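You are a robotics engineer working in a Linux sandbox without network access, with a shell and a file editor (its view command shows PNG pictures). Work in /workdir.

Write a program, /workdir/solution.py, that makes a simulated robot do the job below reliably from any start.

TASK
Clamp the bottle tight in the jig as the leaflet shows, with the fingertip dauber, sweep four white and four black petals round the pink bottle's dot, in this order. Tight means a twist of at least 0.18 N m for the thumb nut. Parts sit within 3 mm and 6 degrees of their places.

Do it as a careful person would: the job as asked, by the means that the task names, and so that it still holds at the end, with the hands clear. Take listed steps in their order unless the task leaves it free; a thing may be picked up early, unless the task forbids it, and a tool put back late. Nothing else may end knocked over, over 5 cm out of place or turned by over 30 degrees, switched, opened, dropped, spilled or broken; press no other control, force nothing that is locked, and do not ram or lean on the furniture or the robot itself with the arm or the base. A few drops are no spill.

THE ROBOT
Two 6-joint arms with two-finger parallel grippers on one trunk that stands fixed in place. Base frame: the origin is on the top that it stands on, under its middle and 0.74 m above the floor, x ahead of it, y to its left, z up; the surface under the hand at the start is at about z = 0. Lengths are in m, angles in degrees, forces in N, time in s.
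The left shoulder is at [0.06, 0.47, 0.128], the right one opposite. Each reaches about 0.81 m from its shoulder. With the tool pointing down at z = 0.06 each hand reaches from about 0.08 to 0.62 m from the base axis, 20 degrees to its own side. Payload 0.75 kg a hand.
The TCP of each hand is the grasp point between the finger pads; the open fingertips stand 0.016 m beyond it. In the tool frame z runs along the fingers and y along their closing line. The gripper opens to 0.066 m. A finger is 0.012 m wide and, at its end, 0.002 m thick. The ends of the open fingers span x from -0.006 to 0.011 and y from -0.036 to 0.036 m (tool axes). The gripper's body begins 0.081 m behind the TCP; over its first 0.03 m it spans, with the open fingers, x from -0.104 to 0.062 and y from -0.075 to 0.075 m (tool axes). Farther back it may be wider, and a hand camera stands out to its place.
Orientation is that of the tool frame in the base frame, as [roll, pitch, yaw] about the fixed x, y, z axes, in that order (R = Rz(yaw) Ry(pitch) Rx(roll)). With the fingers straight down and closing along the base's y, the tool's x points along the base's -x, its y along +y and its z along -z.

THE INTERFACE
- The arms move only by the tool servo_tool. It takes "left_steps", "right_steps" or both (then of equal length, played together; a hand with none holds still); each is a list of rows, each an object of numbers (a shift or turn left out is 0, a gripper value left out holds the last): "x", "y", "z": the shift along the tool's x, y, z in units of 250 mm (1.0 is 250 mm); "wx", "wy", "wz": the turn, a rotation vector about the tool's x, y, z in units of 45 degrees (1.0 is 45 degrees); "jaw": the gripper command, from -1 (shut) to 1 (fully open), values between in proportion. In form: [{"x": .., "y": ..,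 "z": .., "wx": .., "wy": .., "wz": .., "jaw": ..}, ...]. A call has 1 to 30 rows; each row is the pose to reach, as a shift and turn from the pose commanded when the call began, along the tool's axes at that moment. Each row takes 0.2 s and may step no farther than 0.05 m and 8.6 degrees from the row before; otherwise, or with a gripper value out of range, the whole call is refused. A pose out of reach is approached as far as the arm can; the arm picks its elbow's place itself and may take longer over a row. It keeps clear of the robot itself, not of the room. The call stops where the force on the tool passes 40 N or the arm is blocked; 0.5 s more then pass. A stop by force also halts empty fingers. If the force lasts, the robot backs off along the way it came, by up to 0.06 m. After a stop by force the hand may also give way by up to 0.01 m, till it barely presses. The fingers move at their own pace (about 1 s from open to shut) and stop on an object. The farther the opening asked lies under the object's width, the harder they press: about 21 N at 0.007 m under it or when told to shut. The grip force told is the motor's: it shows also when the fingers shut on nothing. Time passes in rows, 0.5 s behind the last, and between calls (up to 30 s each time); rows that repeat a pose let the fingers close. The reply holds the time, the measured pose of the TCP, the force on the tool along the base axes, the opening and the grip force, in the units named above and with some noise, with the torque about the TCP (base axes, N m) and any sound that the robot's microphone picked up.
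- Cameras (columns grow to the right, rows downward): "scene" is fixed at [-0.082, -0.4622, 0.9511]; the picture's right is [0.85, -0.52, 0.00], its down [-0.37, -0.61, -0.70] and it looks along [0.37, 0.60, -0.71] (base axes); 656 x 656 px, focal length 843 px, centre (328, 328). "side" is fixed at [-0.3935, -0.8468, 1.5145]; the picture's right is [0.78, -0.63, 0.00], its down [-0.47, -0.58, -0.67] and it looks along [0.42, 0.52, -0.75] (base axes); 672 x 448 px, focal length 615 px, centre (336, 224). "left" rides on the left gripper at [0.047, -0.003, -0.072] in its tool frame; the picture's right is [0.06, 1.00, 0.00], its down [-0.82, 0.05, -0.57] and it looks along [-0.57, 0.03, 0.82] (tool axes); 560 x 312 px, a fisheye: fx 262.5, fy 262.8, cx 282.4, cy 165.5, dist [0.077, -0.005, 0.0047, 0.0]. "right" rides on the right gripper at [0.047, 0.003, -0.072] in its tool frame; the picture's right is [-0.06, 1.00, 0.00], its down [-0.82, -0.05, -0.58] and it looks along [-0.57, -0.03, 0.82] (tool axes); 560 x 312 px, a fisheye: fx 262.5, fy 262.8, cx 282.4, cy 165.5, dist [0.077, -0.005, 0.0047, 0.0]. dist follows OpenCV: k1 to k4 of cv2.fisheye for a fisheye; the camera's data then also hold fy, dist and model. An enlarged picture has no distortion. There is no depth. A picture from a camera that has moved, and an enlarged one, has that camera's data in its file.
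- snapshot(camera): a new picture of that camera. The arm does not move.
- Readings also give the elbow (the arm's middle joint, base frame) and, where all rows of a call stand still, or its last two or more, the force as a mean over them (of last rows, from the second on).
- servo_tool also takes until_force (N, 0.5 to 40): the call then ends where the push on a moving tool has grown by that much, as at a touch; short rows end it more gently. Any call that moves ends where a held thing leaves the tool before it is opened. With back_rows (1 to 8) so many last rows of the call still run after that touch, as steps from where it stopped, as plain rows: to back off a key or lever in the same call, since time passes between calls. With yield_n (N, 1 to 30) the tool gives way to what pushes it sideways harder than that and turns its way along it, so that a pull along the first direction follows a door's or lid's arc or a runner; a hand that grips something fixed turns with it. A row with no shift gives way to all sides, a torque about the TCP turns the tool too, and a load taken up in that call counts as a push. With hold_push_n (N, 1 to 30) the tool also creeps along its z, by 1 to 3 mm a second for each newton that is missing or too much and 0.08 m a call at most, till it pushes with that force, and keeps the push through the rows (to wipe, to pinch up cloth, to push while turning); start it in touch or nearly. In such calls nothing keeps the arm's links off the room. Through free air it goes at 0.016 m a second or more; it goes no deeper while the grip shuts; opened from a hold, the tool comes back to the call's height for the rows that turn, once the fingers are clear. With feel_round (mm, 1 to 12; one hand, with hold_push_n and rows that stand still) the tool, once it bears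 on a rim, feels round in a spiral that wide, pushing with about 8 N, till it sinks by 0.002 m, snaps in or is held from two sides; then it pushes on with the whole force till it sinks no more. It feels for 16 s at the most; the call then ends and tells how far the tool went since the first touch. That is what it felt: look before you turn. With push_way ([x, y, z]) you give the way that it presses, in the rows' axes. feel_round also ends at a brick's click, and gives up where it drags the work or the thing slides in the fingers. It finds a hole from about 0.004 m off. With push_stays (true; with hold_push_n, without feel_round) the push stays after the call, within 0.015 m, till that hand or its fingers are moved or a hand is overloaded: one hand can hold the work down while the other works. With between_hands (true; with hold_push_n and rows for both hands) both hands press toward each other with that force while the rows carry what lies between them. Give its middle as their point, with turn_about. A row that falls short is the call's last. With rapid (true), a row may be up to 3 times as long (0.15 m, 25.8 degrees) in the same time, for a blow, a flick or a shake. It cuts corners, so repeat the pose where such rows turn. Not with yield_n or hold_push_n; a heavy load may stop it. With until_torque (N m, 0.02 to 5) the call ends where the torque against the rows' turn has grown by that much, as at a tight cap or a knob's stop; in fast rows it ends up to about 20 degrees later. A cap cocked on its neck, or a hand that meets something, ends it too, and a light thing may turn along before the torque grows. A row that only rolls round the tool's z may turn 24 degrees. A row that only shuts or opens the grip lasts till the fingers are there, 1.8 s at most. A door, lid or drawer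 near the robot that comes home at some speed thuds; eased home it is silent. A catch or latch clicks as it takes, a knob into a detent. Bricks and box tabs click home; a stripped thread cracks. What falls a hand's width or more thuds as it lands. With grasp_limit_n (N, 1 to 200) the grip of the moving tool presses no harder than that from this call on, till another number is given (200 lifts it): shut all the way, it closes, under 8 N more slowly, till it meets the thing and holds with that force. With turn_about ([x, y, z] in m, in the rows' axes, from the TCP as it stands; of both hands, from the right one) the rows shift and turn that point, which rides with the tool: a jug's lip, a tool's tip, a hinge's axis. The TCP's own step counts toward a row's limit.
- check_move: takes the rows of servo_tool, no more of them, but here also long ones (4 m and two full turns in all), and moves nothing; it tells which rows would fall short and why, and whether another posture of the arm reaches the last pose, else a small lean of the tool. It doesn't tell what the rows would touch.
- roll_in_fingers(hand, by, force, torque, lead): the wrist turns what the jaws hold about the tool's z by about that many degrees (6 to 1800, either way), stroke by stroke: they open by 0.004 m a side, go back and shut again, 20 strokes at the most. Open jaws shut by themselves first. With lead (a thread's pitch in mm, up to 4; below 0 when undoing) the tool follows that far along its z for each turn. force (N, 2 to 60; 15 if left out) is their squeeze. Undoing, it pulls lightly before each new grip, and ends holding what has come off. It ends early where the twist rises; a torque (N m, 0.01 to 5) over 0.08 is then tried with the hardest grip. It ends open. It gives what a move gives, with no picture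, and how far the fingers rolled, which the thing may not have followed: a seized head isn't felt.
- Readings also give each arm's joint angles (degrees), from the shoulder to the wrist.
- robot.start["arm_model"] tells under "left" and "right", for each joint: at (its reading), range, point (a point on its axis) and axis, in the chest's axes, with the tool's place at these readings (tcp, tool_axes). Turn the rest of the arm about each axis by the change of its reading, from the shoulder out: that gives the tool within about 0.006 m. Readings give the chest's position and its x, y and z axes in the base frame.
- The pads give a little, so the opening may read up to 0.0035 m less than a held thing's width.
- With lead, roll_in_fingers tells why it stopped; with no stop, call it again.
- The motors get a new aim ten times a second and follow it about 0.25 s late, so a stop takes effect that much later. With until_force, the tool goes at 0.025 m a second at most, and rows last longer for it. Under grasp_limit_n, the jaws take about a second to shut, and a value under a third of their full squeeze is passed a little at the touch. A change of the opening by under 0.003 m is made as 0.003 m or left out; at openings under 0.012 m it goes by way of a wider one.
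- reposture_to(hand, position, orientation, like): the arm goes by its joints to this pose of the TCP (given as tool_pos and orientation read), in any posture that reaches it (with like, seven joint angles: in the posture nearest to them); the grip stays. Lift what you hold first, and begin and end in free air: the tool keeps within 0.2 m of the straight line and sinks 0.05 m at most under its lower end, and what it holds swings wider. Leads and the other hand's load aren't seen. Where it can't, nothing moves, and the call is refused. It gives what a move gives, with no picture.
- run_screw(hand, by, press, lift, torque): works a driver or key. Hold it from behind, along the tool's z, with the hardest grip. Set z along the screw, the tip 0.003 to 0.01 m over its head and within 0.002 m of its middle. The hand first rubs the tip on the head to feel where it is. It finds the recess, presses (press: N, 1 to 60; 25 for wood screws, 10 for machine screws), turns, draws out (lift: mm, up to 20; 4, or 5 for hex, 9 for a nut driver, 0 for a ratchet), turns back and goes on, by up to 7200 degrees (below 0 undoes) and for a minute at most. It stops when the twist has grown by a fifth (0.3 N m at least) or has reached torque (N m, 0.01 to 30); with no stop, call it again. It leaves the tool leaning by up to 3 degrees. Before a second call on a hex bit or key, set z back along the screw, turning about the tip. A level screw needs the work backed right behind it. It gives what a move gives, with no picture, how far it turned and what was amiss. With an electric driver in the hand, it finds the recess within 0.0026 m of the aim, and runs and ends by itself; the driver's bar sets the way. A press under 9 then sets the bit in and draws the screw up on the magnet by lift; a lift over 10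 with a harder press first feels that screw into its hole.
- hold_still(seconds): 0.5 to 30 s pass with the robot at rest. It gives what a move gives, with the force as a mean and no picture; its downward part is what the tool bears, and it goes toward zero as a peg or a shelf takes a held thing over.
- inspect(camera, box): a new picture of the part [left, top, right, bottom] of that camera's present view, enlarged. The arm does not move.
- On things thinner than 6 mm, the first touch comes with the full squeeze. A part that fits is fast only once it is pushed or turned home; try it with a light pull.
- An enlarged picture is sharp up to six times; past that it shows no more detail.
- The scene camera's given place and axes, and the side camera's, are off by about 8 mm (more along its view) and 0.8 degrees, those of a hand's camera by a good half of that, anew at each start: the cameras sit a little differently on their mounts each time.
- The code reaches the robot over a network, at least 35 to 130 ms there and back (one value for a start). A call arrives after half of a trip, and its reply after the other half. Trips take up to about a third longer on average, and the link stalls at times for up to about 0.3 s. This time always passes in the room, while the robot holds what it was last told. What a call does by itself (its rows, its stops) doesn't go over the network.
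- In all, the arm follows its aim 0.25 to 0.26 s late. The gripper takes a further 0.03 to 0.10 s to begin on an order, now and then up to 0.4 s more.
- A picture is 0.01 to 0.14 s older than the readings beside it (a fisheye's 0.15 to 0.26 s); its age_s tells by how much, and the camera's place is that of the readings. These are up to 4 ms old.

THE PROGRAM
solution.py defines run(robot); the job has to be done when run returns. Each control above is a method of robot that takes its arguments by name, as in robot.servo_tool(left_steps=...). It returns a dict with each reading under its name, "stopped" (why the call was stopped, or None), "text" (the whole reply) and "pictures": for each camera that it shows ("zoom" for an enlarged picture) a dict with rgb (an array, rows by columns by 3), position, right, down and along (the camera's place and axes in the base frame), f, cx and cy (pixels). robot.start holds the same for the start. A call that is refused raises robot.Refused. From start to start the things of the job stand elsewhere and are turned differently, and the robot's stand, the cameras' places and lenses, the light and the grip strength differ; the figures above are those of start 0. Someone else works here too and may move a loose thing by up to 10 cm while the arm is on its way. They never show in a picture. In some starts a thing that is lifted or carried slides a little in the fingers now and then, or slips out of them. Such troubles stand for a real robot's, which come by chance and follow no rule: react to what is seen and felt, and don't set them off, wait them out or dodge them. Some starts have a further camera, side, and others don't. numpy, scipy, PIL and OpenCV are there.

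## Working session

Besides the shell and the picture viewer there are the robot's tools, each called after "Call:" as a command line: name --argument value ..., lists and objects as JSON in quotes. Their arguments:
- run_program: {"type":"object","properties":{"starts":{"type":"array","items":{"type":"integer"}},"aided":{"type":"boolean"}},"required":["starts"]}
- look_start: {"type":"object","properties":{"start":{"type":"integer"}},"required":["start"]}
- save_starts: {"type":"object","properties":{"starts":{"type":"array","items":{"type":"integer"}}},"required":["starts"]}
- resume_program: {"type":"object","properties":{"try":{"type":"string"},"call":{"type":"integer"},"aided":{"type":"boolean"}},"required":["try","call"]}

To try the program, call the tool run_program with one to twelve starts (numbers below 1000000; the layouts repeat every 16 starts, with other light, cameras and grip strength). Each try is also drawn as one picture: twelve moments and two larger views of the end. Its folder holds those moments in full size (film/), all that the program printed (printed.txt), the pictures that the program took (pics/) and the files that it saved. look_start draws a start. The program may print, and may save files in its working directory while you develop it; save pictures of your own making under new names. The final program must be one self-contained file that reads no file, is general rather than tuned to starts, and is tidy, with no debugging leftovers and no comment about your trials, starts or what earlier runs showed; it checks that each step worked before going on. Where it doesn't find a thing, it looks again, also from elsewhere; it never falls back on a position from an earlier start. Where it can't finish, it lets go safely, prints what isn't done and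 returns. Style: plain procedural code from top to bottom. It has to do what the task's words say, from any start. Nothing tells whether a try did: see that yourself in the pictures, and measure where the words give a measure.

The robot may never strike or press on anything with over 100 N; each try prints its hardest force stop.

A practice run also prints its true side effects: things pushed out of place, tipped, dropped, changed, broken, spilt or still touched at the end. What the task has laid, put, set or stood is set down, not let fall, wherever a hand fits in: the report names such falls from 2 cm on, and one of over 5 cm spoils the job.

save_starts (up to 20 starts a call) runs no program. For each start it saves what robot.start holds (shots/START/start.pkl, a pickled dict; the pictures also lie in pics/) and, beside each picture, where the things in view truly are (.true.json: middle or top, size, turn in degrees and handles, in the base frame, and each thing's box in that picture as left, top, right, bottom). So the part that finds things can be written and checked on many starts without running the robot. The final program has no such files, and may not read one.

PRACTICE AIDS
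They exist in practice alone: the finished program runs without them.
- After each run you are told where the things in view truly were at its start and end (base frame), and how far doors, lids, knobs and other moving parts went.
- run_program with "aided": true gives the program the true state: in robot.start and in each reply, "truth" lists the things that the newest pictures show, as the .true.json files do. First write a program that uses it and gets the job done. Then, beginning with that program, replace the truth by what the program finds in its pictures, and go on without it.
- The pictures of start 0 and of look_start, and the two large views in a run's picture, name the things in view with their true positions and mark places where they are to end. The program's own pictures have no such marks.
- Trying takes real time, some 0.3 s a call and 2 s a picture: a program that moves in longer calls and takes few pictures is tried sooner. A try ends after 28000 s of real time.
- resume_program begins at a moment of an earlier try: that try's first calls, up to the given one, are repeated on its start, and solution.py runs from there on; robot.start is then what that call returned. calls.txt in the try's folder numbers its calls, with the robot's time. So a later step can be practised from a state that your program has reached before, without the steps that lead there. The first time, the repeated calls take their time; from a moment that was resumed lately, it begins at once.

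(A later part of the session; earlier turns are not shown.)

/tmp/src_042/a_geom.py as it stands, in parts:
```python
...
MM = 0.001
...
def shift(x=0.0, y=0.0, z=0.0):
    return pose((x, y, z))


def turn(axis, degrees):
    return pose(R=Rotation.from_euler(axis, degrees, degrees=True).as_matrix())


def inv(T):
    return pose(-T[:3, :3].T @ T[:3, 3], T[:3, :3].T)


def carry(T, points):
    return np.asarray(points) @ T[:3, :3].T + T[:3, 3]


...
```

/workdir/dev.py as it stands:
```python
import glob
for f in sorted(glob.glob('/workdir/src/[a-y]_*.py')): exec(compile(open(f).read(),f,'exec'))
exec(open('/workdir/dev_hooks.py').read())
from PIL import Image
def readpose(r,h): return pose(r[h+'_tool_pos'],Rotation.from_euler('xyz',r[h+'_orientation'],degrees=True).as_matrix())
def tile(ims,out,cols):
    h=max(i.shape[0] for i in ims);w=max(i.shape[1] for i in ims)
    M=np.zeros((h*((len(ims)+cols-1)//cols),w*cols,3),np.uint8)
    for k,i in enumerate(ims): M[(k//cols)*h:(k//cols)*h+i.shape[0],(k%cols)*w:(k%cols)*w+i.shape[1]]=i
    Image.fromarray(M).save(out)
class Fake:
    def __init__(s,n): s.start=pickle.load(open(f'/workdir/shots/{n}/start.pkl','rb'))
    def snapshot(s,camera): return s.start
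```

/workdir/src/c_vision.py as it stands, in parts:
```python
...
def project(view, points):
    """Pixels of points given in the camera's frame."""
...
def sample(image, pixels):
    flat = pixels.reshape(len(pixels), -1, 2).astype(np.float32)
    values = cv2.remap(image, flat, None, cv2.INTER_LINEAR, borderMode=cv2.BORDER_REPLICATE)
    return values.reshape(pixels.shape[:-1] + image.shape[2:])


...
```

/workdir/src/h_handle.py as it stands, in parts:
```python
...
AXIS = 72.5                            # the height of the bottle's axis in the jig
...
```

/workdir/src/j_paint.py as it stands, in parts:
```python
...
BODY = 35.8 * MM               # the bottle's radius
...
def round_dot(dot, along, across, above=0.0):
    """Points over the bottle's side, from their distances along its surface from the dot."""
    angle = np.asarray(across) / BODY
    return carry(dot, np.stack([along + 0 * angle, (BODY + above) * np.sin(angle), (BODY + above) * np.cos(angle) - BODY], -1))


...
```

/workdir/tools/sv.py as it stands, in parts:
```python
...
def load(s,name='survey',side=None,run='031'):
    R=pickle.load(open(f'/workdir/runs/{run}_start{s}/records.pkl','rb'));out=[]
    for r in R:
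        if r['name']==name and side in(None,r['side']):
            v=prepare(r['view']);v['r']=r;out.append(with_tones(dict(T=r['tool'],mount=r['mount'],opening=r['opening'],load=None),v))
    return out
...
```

View /tmp/m.png

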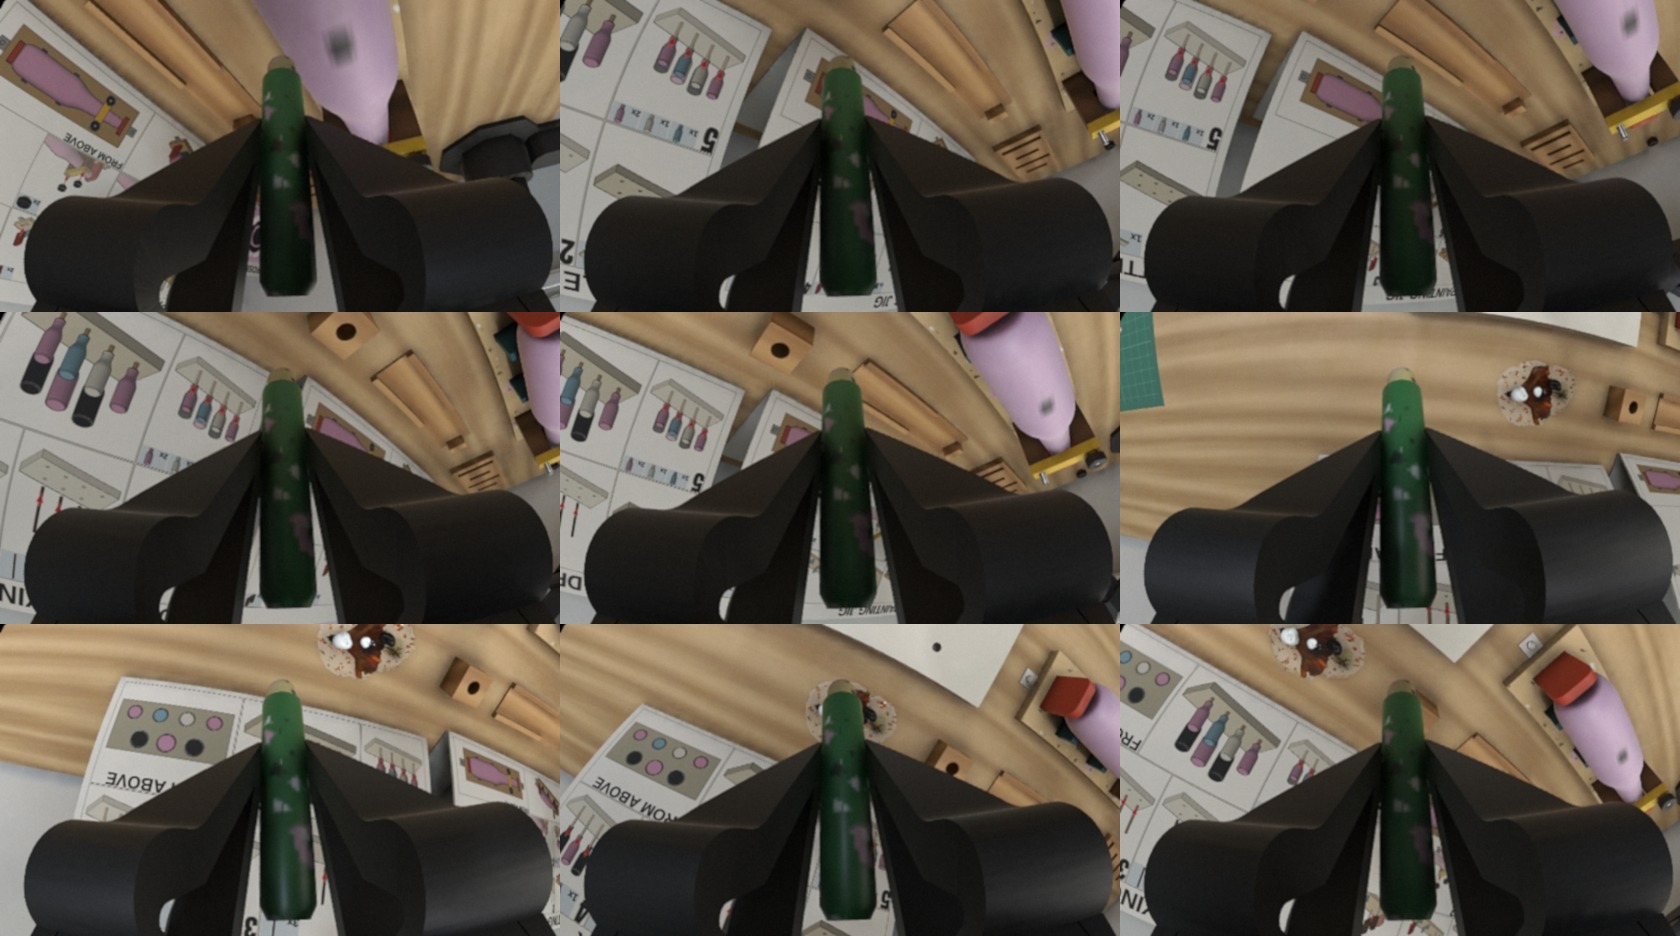

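```bash
cd /workdir; python3 - <<'E'
exec(open('/workdir/dev.py').read())
import json,glob
st=pickle.load(open('runs/042_start10/state_23.pkl','rb'));jig=st['room']['jig']['pose']
def unroll(v,cam):
    dot=jig@shift(0,-0.055,AXIS*MM+BODY)@turn('z',90)
    a,b=np.meshgrid(np.arange(-30,30,.25)*MM,np.arange(-60,60,.25)*MM)
    px=project(v,carry(inv(cam),round_dot(dot,-b,-a)))
    im=sample(v['rgb'],px).copy();im[240,:]=(0,255,0);im[:,120]=(0,255,0);return im
ims=[]
for run,name in (('042_start10','w'),('045_start10','d'),('042_start0','w'),('041_start8','w'),('042_start2','w')):
    r=[r for r in pickle.load(open('runs/%s/records.pkl'%run,'rb')) if r['name']==name][0]
    if run!='045_start10': jig=pickle.load(open('runs/%s/state_10.pkl'%run,'rb'))['room']['jig']['pose']
    ims.append(unroll(r['view'],r['tool']@r['mount']))
tile(ims,'/tmp/m.png',5)
E
ls runs/044_start10/pics | head -20; grep -n -m3 "snapshot" runs/044_start10/calls.txt | tail -1; grep -h "TRUTH" runs/042_start10/log.txt | head -3
```

```text
1258_right.json
1258_right.png
1262_right.json
1262_right.png
1264_right.json
1264_right.png
1273_right.json
1273_right.png
1275_right.json
1275_right.png
1277_right.json
1277_right.png
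1280_right.json
1280_right.png
1296_right.json
1296_right.png
1327_right.json
1327_right.png
1329_right.json
1329_right.png
7:7 15.9 s snapshot
   TRUTH [([0.275, 0.113, 0.073], 0.0, 89)]
   TRUTH [([0.275, 0.108, 0.073], 0.0, 89)]
   TRUTH [([0.239, 0.2, 0.121], 34.0, 0)]
```

View /tmp/m.png

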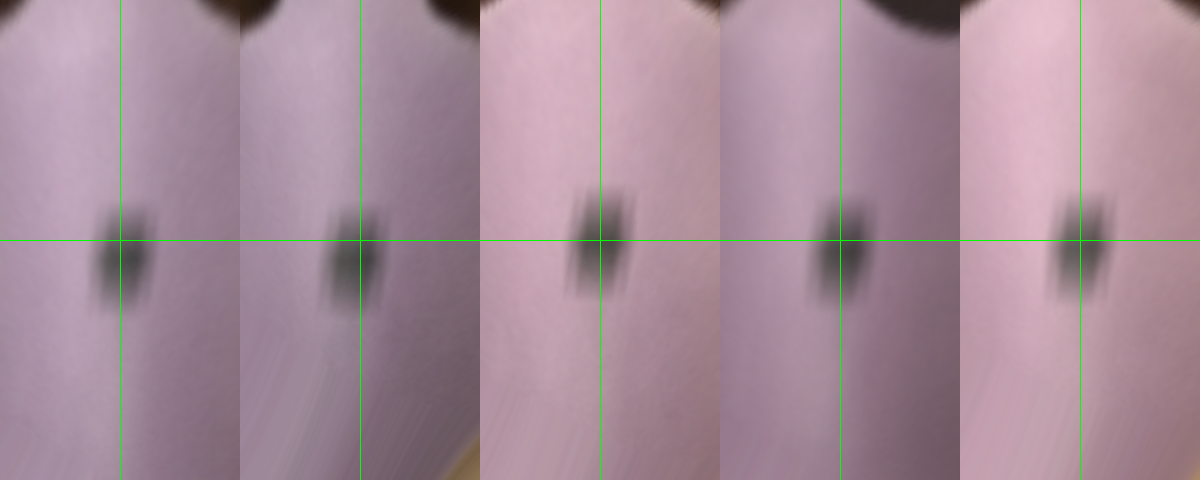

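```bash
cd /workdir; ls; ls src; wc -l src/*; cat build.sh; ls runs | tail -30
```

```text
__pycache__
build.sh
dev.py
dev_hooks.py
dev_vis.py
last.sh
mont.py
pics
runs
shots
solution.py
src
start0
step.sh
sum.sh
tools
zs.py
a_geom.py
b_shapes.py
c_vision.py
d_arm.py
e_plan.py
f_look.py
g_find.py
g_survey.py
h_handle.py
i_nuts.py
j_paint.py
k_main.py
    63 src/a_geom.py
   192 src/b_shapes.py
   282 src/c_vision.py
   197 src/d_arm.py
   144 src/e_plan.py
   110 src/f_look.py
    95 src/g_find.py
   182 src/g_survey.py
   413 src/h_handle.py
    88 src/i_nuts.py
   273 src/j_paint.py
   130 src/k_main.py
  2169 total
#!/bin/bash
# build.sh main.py : development build
cat src/[a-y]_*.py dev_hooks.py "$@" > solution.py && python3 -m py_compile solution.py
038_start6
039_start6
040_start6
041_start0
041_start1
041_start10
041_start11
041_start2
041_start3
041_start4
041_start5
041_start6
041_start7
041_start8
041_start9
042_start0
042_start1
042_start10
042_start12
042_start13
042_start14
042_start2
042_start3
042_start4
042_start5
042_start7
042_start9
043_start10
044_start10
045_start10
```

```bash
cd /workdir; cat src/j_paint.py src/k_main.py
```

```text
# ---------------------------------------------------------------- the dauber

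DAUBER_GRIP = grip_pose(0, 38, -28)
DAUBER_SEAT = (0, 0, 4 * MM)    # where its tip stands in the block


def facing(arm, point):
    """The upright dauber's pose with its tip at a point, turned so that the hand leans toward the arm's foot."""
    return pose(point) @ turn("z", np.arctan2(*(arm["foot"] - point)[1::-1]) / DEG)


def take_dauber(arm, room):
    """Draws the dauber out of its block, which is found under it."""
    dauber = loose(room, HANDLE)[0]
    holder = {**placed(HOLDER["shape"], shift(*dauber["pose"][:2, 3])), "kind": HOLDER}
    set_opening(arm, 34, 4)
    travel(arm, room, facing(arm, dauber["pose"][:3, 3]) @ shift(0.04, 0, 0.03) @ DAUBER_GRIP)
    for way, mm, degrees in (((0.015, 0, 0.005), 6, 25), ((0, 0, 0), 2, 2)):
        view = snapshot(arm)
        if not sight_part(arm, room, holder, view, mm, degrees):
            raise Failed("the dauber's block is not where it was")
        dauber["pose"] = upright = facing(arm, carry(holder["pose"], DAUBER_SEAT))
        if not sight_part(arm, room, dauber, view, 1, 0, 3):
            raise Failed("the dauber is not seen in its block")
        dauber["pose"] = upright
        glide(arm, facing(arm, dauber["pose"][:3, 3]) @ shift(*way) @ DAUBER_GRIP, 10)
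    settle(arm, facing(arm, dauber["pose"][:3, 3]) @ DAUBER_GRIP, (1, 1, 1.5), 1.0)
    arm["grip"] = inv(hand_pose(arm)) @ dauber["pose"]
    set_opening(arm, 0, 3)
    debug("closed", arm["opening"])
    if not 11 < arm["opening"] < 20:
        raise Failed("the fingers missed the dauber")
    room["parts"] = [part for part in room["parts"] if part["kind"] is not HOLDER] + [holder]
    dauber.update(kind=DAUBER, shape=DAUBER["shape"])
    arm["load"] = dauber
    glide(arm, shift(z=0.05) @ hand_pose(arm), 6)
    sight_load(arm, room, snapshot(arm))


def put_dauber_back(arm, room):
    """Stands the dauber in its block, without pushing: the fit is close and the block is light."""
    if not arm["load"]:
        take_dauber(arm, room)
    dauber, holder = arm["load"], loose(room, HOLDER)[0]
    for height, mm in ((55, 6), (150, 40), (55, 6)):
        travel(arm, room, shift(z=height * MM) @ facing(arm, carry(holder["pose"], DAUBER_SEAT)) @ inv(arm["grip"]))
        if sight_part(arm, room, holder, snapshot(arm), mm, min(mm, 25), rise=1) and mm < 10:
            break
    for _ in range(4):
        for height, mm in ((42, 6), (36, 2)):
            view = snapshot(arm)
            sight_load(arm, room, view)
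            if not sight_part(arm, room, holder, view, mm, mm):
                raise Failed("the dauber's block is not where it was")
            place = facing(arm, carry(holder["pose"], DAUBER_SEAT))
            settle(arm, shift(z=height * MM) @ place, (0.8, 0.8, 2), 0.7, point=arm["grip"])
        ease_down(arm, place, 18)
        if off_place(arm, place)[2] < 6 * MM:
            break
        glide(arm, shift(z=0.045 - off_place(arm, place)[2]) @ hand_pose(arm), 6)
    else:
        raise Failed("the dauber does not go into its block")
    let_go(arm, 19)
    dauber.update(kind=HANDLE, shape=HANDLE["shape"], pose=place)
    look_at_seated(arm, room, dauber)
    if np.linalg.norm(dauber["pose"][:3, 3] - place[:3, 3]) > 7 * MM:
        raise Failed("the dauber does not stand in its block")


# ---------------------------------------------------------------- painting

BALL = shift(z=6 * MM)         # the middle of the dauber's round tip
BODY = 35.8 * MM               # the bottle's radius
PRESS = 2.0 * MM               # how far the tip's command lies under what it touches, for a good newton
FRICTION = 0.7
GIVE = np.array([[0.4, 0, -0.25], [0, 2.85, 0], [-0.25, 0, 1]])    # the arm's relative give: inward, sideways, upward


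def ball(arm):
    return (hand_pose(arm) @ arm["grip"] @ BALL)[:3, 3]


def round_dot(dot, along, across, above=0.0):
    """Points over the bottle's side, from their distances along its surface from the dot."""
    angle = np.asarray(across) / BODY
    return carry(dot, np.stack([along + 0 * angle, (BODY + above) * np.sin(angle), (BODY + above) * np.cos(angle) - BODY], -1))


def creep(arm, point, elbow=0.4):
    """Sends the tip's command to a point and tilts the hand so that the elbow opens by at least so many degrees.

    The joints then keep sliding the same way and their friction stays the same, so that the
    command's lead over the tip tells how hard it presses. Returns that lead.
    """
    aim, held = arm["aim"], inv(arm["grip"] @ BALL)
    inward = unit((arm["foot"] - aim[:3, 3]) * [1, 1, 0])
    tilted = Rotation.from_rotvec(np.outer([0, 1], np.cross(inward, [0, 0, DEG]))).as_matrix() @ aim[:3, :3]
    angles = [angles_for(arm, T @ held) for T in (aim, pose(point, tilted[0]), pose(point, tilted[1]))]
    if any(each is None for each in angles):
        raise Failed("the dauber's way is out of reach")
    before, level, leaning = angles
    tilt = max((before[2] - elbow - level[2]) / (leaning[2] - level[2]), 0.2)
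    tools = forward(arm, np.array([before, level + tilt * (leaning - level)]))[0]
    play(arm, [row(to_vector(inv(tools[0]) @ tools[1]))])
    arm["aim"] = true_pose(arm, level + tilt * (leaning - level)) @ inv(held)
    return arm["aim"][:3, 3] - ball(arm)


def touch_down(arm, point, doubt):
    """Sets the tip's middle lightly down on a point whose height is known within doubt.

    Returns the lead that the command has in free air.
    """
    above = facing(arm, point) @ shift(0.008, 0, doubt + 0.013) @ turn("y", 9)
    settle(arm, above, (3, 3, 2), 1.5, point=arm["grip"] @ BALL)
    arm["aim"] = hand_pose(arm) @ arm["grip"] @ BALL
    leads = [creep(arm, arm["aim"][:3, 3] - 0.004 * above[:3, 0], 2.0) for _ in range(2)][1:]
    for height in (6, 4, 2, 0):
        lead = np.r_[np.mean(leads[-2:], 0)[:2], np.mean(leads, 0)[2]]
        leads.append(creep(arm, point + lead + [0, 0, doubt + height * MM]))
    debug("leads", np.array(leads)[:, 2] / MM)
    lead, stalled = np.mean(leads[-4:], 0), False
    while ball(arm)[2] > point[2] - doubt - 2 * MM:
        height = ball(arm)[2]
        creep(arm, np.r_[point[:2], height - (2 if stalled else 1) * PRESS] + lead)
        debug("   down", (ball(arm) - point) / MM, (arm["aim"][:3, 3] - ball(arm) - lead) / MM)
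        if stalled and height - ball(arm)[2] < 0.8 * MM:
            return lead
        stalled = height - ball(arm)[2] < 0.8 * MM
    raise Failed("the dauber's tip meets nothing")


def sweep(arm, dot, radius, start, end):
    """Sweeps one petal, an arc round the dot. The arm is soft sideways: its command must run ahead by what it gives."""
    def arc(angle):
        place = radius * np.cos(angle * DEG), radius * np.sin(angle * DEG)
        point = round_dot(dot, *place, 6 * MM)
        return point, unit(point - round_dot(dot, *place))

    point, normal = arc(start)
    lead, axes = touch_down(arm, point, 3 * MM), facing(arm, point)[:3, :3]
    sunk = (ball(arm) - point) @ normal / normal[2]
    stride, angle, extra = np.sign(end - start) * 2.2 * MM / radius / DEG, start, np.zeros(3)
    for _ in range(40):
        if (end - angle) / stride < 0.3:
            glide(arm, shift(z=0.03) @ hand_pose(arm), 15)
            return
        point, normal = arc(angle + stride)
        way = arc(angle + 1.4 * stride)[0] - ball(arm)
        way = unit(way - (way @ normal) * normal)
        push = FRICTION * way - normal
        ahead = axes @ (GIVE @ axes.T @ (PRESS * push / -push[2]) + [0, 0.8 * MM * way @ axes[:, 1], 0])
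        now = creep(arm, point + lead + ahead + extra + [0, 0, sunk])
        miss = point - ball(arm)
        height = -miss @ normal / normal[2]
        sunk = max(min(sunk, (sunk + height) / 2), height - PRESS / 2)
        extra += 0.4 * (miss + [0, 0, height]) * [1, 1, 0]
        local = carry(inv(dot), ball(arm))
        across = BODY * np.arctan2(local[1], local[2] + BODY)
        angle += wrap(np.arctan2(across, local[0]) / DEG - angle)
        debug("  r %.1f a %.0f h %.1f" % (np.hypot(local[0], across) / MM, angle, height / MM), "extra", extra @ axes / MM, "lead", (now - lead) @ axes / MM)
        if np.linalg.norm(now - lead) > 0.02 or np.linalg.norm(miss) > 0.008:
            break
    raise Failed("the dauber does not get along its petal")


def look_past_dauber(arm, room, point, aside=0.04):
    """A view of a point from beside it, with the dauber upright and measured afresh."""
    travel(arm, room, facing(arm, point) @ shift(0.04, aside, 0.05) @ inv(arm["grip"]))
    view = snapshot(arm)
    for _ in range(2):
        sight_load(arm, room, view)
    sight_jig(arm, room, view)
    return with_tones(arm, view)


def tip_paint(arm, view):
    """The paint that shows on the dauber's tip, or None."""
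    spots = np.array(list(product((2.5, 4), (-2, 0, 2), (2, 3)))) * MM
    light, _, yellow = np.median(sample(view["tones"], project(view, carry(inv(arm["mount"]) @ arm["grip"], spots))), 0)
    debug("tip", light, yellow)
    return "black" if light < -0.52 else "white" if yellow < -0.1 else None


def sight_paints(arm, room):
    """Finds the blobs on the palette afresh: from either side of it, else from high above."""
    middle = (room["paints"]["white"] + room["paints"]["black"]) / 2
    for aside in (0.065, -0.065, None):
        views = [look_past_dauber(arm, room, middle + [0, 0, 0.01], aside)] if aside else look_round(arm, room, FAR_FAN)
        record("pal", arm, views[0], grip=arm["grip"])
        paints = find_paints(views, middle, 0.13)
        if paints:
            room["paints"] = paints
            return
    raise Failed("the palette is not found")


def dip(arm, room, paint):
    """Loads the dauber's tip from a blob on the palette."""
    sight_paints(arm, room)
    point = room["paints"][paint] + [0, 0, 8 * MM]
    travel(arm, room, facing(arm, point) @ shift(0.008, 0, 0.03) @ inv(arm["grip"]))
    touch_down(arm, point, 5 * MM)
    debug("dip", (ball(arm) - point) / MM)
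    glide(arm, shift(z=0.04) @ hand_pose(arm), 15)


def unrolled(view, dot, reach):
    """The bottle's side round a dot, in cells of half a millimetre: distances along and across, tones and what is shown."""
    along, across = np.meshgrid(*[np.arange(-half, half, 0.5 * MM) for half in reach])
    return (along, across, *shown_at(view, view["tones"], round_dot(dot, along, across)))


def sight_dot(view, dot, reach):
    """The dot's frame, from the darkest spot on the bottle within reach (along, across) of a guess; None if there is none."""
    along, across, tones, shown = unrolled(view, dot, np.array(reach) + 0.012)
    light = tones[..., 0]
    dark = (cv2.GaussianBlur(light, (0, 0), 14) - cv2.GaussianBlur(light, (0, 0), 4)) * (cv2.erode(np.uint8(shown), np.ones((25, 25))) > 0)
    dark *= (np.abs(along) < reach[0]) & (np.abs(across) < reach[1])
    spot = np.array([along.flat[dark.argmax()], across.flat[dark.argmax()]])
    if dark.max() < 0.1:
        return None
    for _ in range(3):
        near = np.hypot(along - spot[0], across - spot[1]) < 9 * MM
        weight = (np.percentile(light[near], 80) - 0.1 - light).clip(0) * near
        spot = np.array([(weight * along).sum(), (weight * across).sum()]) / weight.sum()
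    debug("dot by", spot / MM, "darkness", dark.max())
    return dot @ shift(spot[0], 0, -BODY) @ turn("x", -spot[1] / BODY / DEG) @ shift(z=BODY)


def find_dot(arm, room):
    """Finds the dot on the bottle's upper side, and measures it again with the tip close beside it."""
    guess = room["jig"]["pose"] @ shift(0, -0.055, AXIS * MM + BODY) @ turn("z", 90)
    for side in (1, -1):
        dot = sight_dot(look_past_dauber(arm, room, guess[:3, 3], 0.04 * side), guess, (0.03, 0.022))
        if dot is not None:
            glide(arm, facing(arm, dot[:3, 3]) @ shift(0.006, 0.028 * side, 0.008) @ inv(arm["grip"]), 10, rest=2)
            view = snapshot(arm)
            sight_load(arm, room, view)
            record("d", arm, view, dot=dot, grip=arm["grip"])
            room["dot"] = sight_dot(with_tones(arm, view), dot, (0.008, 0.008))
            glide(arm, shift(z=0.04) @ hand_pose(arm))
            if room["dot"] is not None:
                debug("DOT", where(room, room["dot"]))
                return
    raise Failed("the bottle's dot is not found")


def paint_petal(arm, room, paint, radius, start, end):
    """Dips the dauber, sees that its tip has taken the paint, and sweeps a petal. Returns whether the petal shows."""
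    if not arm["load"]:
        take_dauber(arm, room)
    if room["dot"] is None:
        find_dot(arm, room)
    dip(arm, room, paint)
    dot = room["dot"]
    before = look_past_dauber(arm, room, dot[:3, 3])
    record("w", arm, before, dot=dot, grip=arm["grip"])
    if tip_paint(arm, before) != paint:
        raise Failed("the dauber has not taken the %s paint" % paint)
    glide(arm, facing(arm, dot[:3, 3]) @ shift(0.02, 0, 0.03) @ inv(arm["grip"]))
    sweep(arm, dot, radius * MM, start, end)
    after = look_past_dauber(arm, room, dot[:3, 3])
    record("w", arm, after, dot=dot, grip=arm["grip"])

    def change(distance, angles):
        line = round_dot(dot, distance * MM * np.cos(angles * DEG), distance * MM * np.sin(angles * DEG))[None]
        return (shown_at(after, after["tones"], line)[0] - shown_at(before, before["tones"], line)[0])[0]

    light, red, _ = change(radius, np.linspace(start, end, 13)).min(0) - np.median(change(32, np.arange(0, 360, 15)), 0)
    debug("petal change", light, red)
    return (red if paint == "white" else light) < -0.04

# ---------------------------------------------------------------- the job

# For each arm: where it looks from, and what it looks for.
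DUTIES = {"left": (NEAR_FAN + FAR_FAN[::-1], ((BOTTLE, 1), (STOP, 2), (SADDLE, 2), (REST, 1), (BAR, 1), (NUT, 2))),
          "right": (FAR_FAN, ((HANDLE, 1),))}
# Petals: the paint, the distance from the dot in mm, and the angles at which the arc starts and ends.
PETALS = [("white", 15.8, *ends) for ends in ((-5, 95), (185, 85), (5, -95), (175, 275))]
PETALS += [("black", 13.3, *ends) for ends in ((-50, 50), (130, 230), (140, 40), (220, 320))]


def get_clear(arm, room):
    """After a failed step: finds out whether the hand still holds its part, and draws it away from the work."""
    note(arm, arm["robot"].hold_still(seconds=1.0))
    if arm["opening"] < EMPTY:
        arm["load"] = None
    if arm["load"]:
        glide(arm, shift(z=0.015) @ hand_pose(arm), 5)
        sight_load(arm, room, snapshot(arm))
    else:
        set_opening(arm, max(arm["opening"] + 10, 30), 3)
        if hand_pose(arm)[2, 3] < 0.17:
            glide(arm, hand_pose(arm) @ shift(z=-0.03), 8)
    rise_clear(arm, room)


def persist(arm, room, step, *arguments):
    """Does a step; where it fails, gets clear, looks over the table again and starts it anew."""
    for attempt in range(6):
        try:
            if attempt:
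                get_clear(arm, room)
                if not arm["load"] and room["walls"]:
                    find_loose(arm, room, *DUTIES[arm["side"]])
            mark(step, arguments, attempt)
            return step(arm, room, *arguments)
        except Failed as failure:
            print("Trouble:", failure)
            trouble = failure
    raise trouble


def put_down(arm, room):
    """Ends an arm's work safely: stands whatever it holds on the table, and goes home."""
    get_clear(arm, room)
    if arm["load"]:
        if arm["load"]["kind"] is DAUBER:
            put_dauber_back(arm, room)
        elif arm["load"]["kind"] is BOTTLE:
            lay_bottle(arm, room)
        else:
            set_aside(arm, room)
    go_home(arm, room)


def survey(left, right, room):
    """Calibrates both arms on the jig, and finds the walls, the rack and the loose parts."""
    persist(right, room, calibrate_on_jig)
    views = persist(right, room, look_round, DUTIES["right"][0])
    persist(right, room, go_home)
    persist(left, room, calibrate_on_jig)
    left_views = persist(left, room, look_round, DUTIES["left"][0])
    room["walls"] = find_walls(left_views + views)
    room["racks"] = find_rack(left, room, left_views)
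    persist(left, room, find_loose, *DUTIES["left"], left_views)


def find_tools(arm, room):
    """Finds the dauber and the paints on the palette."""
    views = find_loose(arm, room, *DUTIES["right"])
    room["paints"] = find_paints(views, arm["foot"] + [0.35, 0.2, 0], 0.35)
    if not room["paints"]:
        room["paints"] = find_paints(look_round(arm, room, FAR_FAN, -10), arm["foot"] + [0.35, 0.2, 0], 0.35)
    if not room["paints"]:
        raise Failed("the palette is not found")


def run(robot):
    robot = Counter(robot)
    left, right = new_arm(robot, "left"), new_arm(robot, "right")
    room = {"jig": None, "racks": [], "parts": [], "walls": [], "paints": None, "dot": None}
    STATE.update(robot=robot, left=left, right=right, room=room)
    to_do = ["saddles", "end stops", "neck rest", "bottle", "clamp bar", "thumb nuts", "white petals", "black petals",
             "dauber back in its block"]
    arm = None
    try:
        room["jig"] = find_jig(robot)
        survey(left, right, room)
        arm = left
        for y in (-105, -15):
            persist(arm, room, fit_part, SADDLE, (0, y, SLOT_FLOOR), 12)
        to_do.remove("saddles")
        for y in (-154, 154):
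            persist(arm, room, fit_part, STOP, (0, y, SLOT_FLOOR), 12)
        to_do.remove("end stops")
        persist(arm, room, fit_part, REST, (0, 90, PLATE), 105)
        to_do.remove("neck rest")
        persist(arm, room, fit_bottle)
        to_do.remove("bottle")
        persist(arm, room, fit_part, BAR, (0, 90, 92), 31)
        to_do.remove("clamp bar")
        nuts = []
        for x, y in STUDS[::-1]:
            nuts.append(persist(arm, room, fit_part, NUT, (x, y, 113), 10))
            persist(arm, room, fasten, nuts[-1])
        persist(arm, room, fasten, nuts[0])
        to_do.remove("thumb nuts")
        persist(arm, room, go_home)

        arm = right
        persist(arm, room, find_tools)
        for paint in ("white", "black"):
            for petal in PETALS:
                if petal[0] == paint and not any(persist(arm, room, paint_petal, *petal) for _ in range(2)):
                    print("A %s petal is swept, but hardly shows." % paint)
            to_do.remove(paint + " petals")
        persist(arm, room, put_dauber_back)
        to_do.remove("dauber back in its block")
        persist(arm, room, go_home)
        print("The bottle is clamped and the petals are painted.")
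    except Failed as failure:
        print("Stopped: %s. Not done: %s." % (failure, ", ".join(to_do) or "going home"))
        for _ in range(3 if arm else 0):
            try:
                put_down(arm, room)
                break
            except Failed as further:
                print("Trouble:", further)
    finally:
        finish(robot)
```

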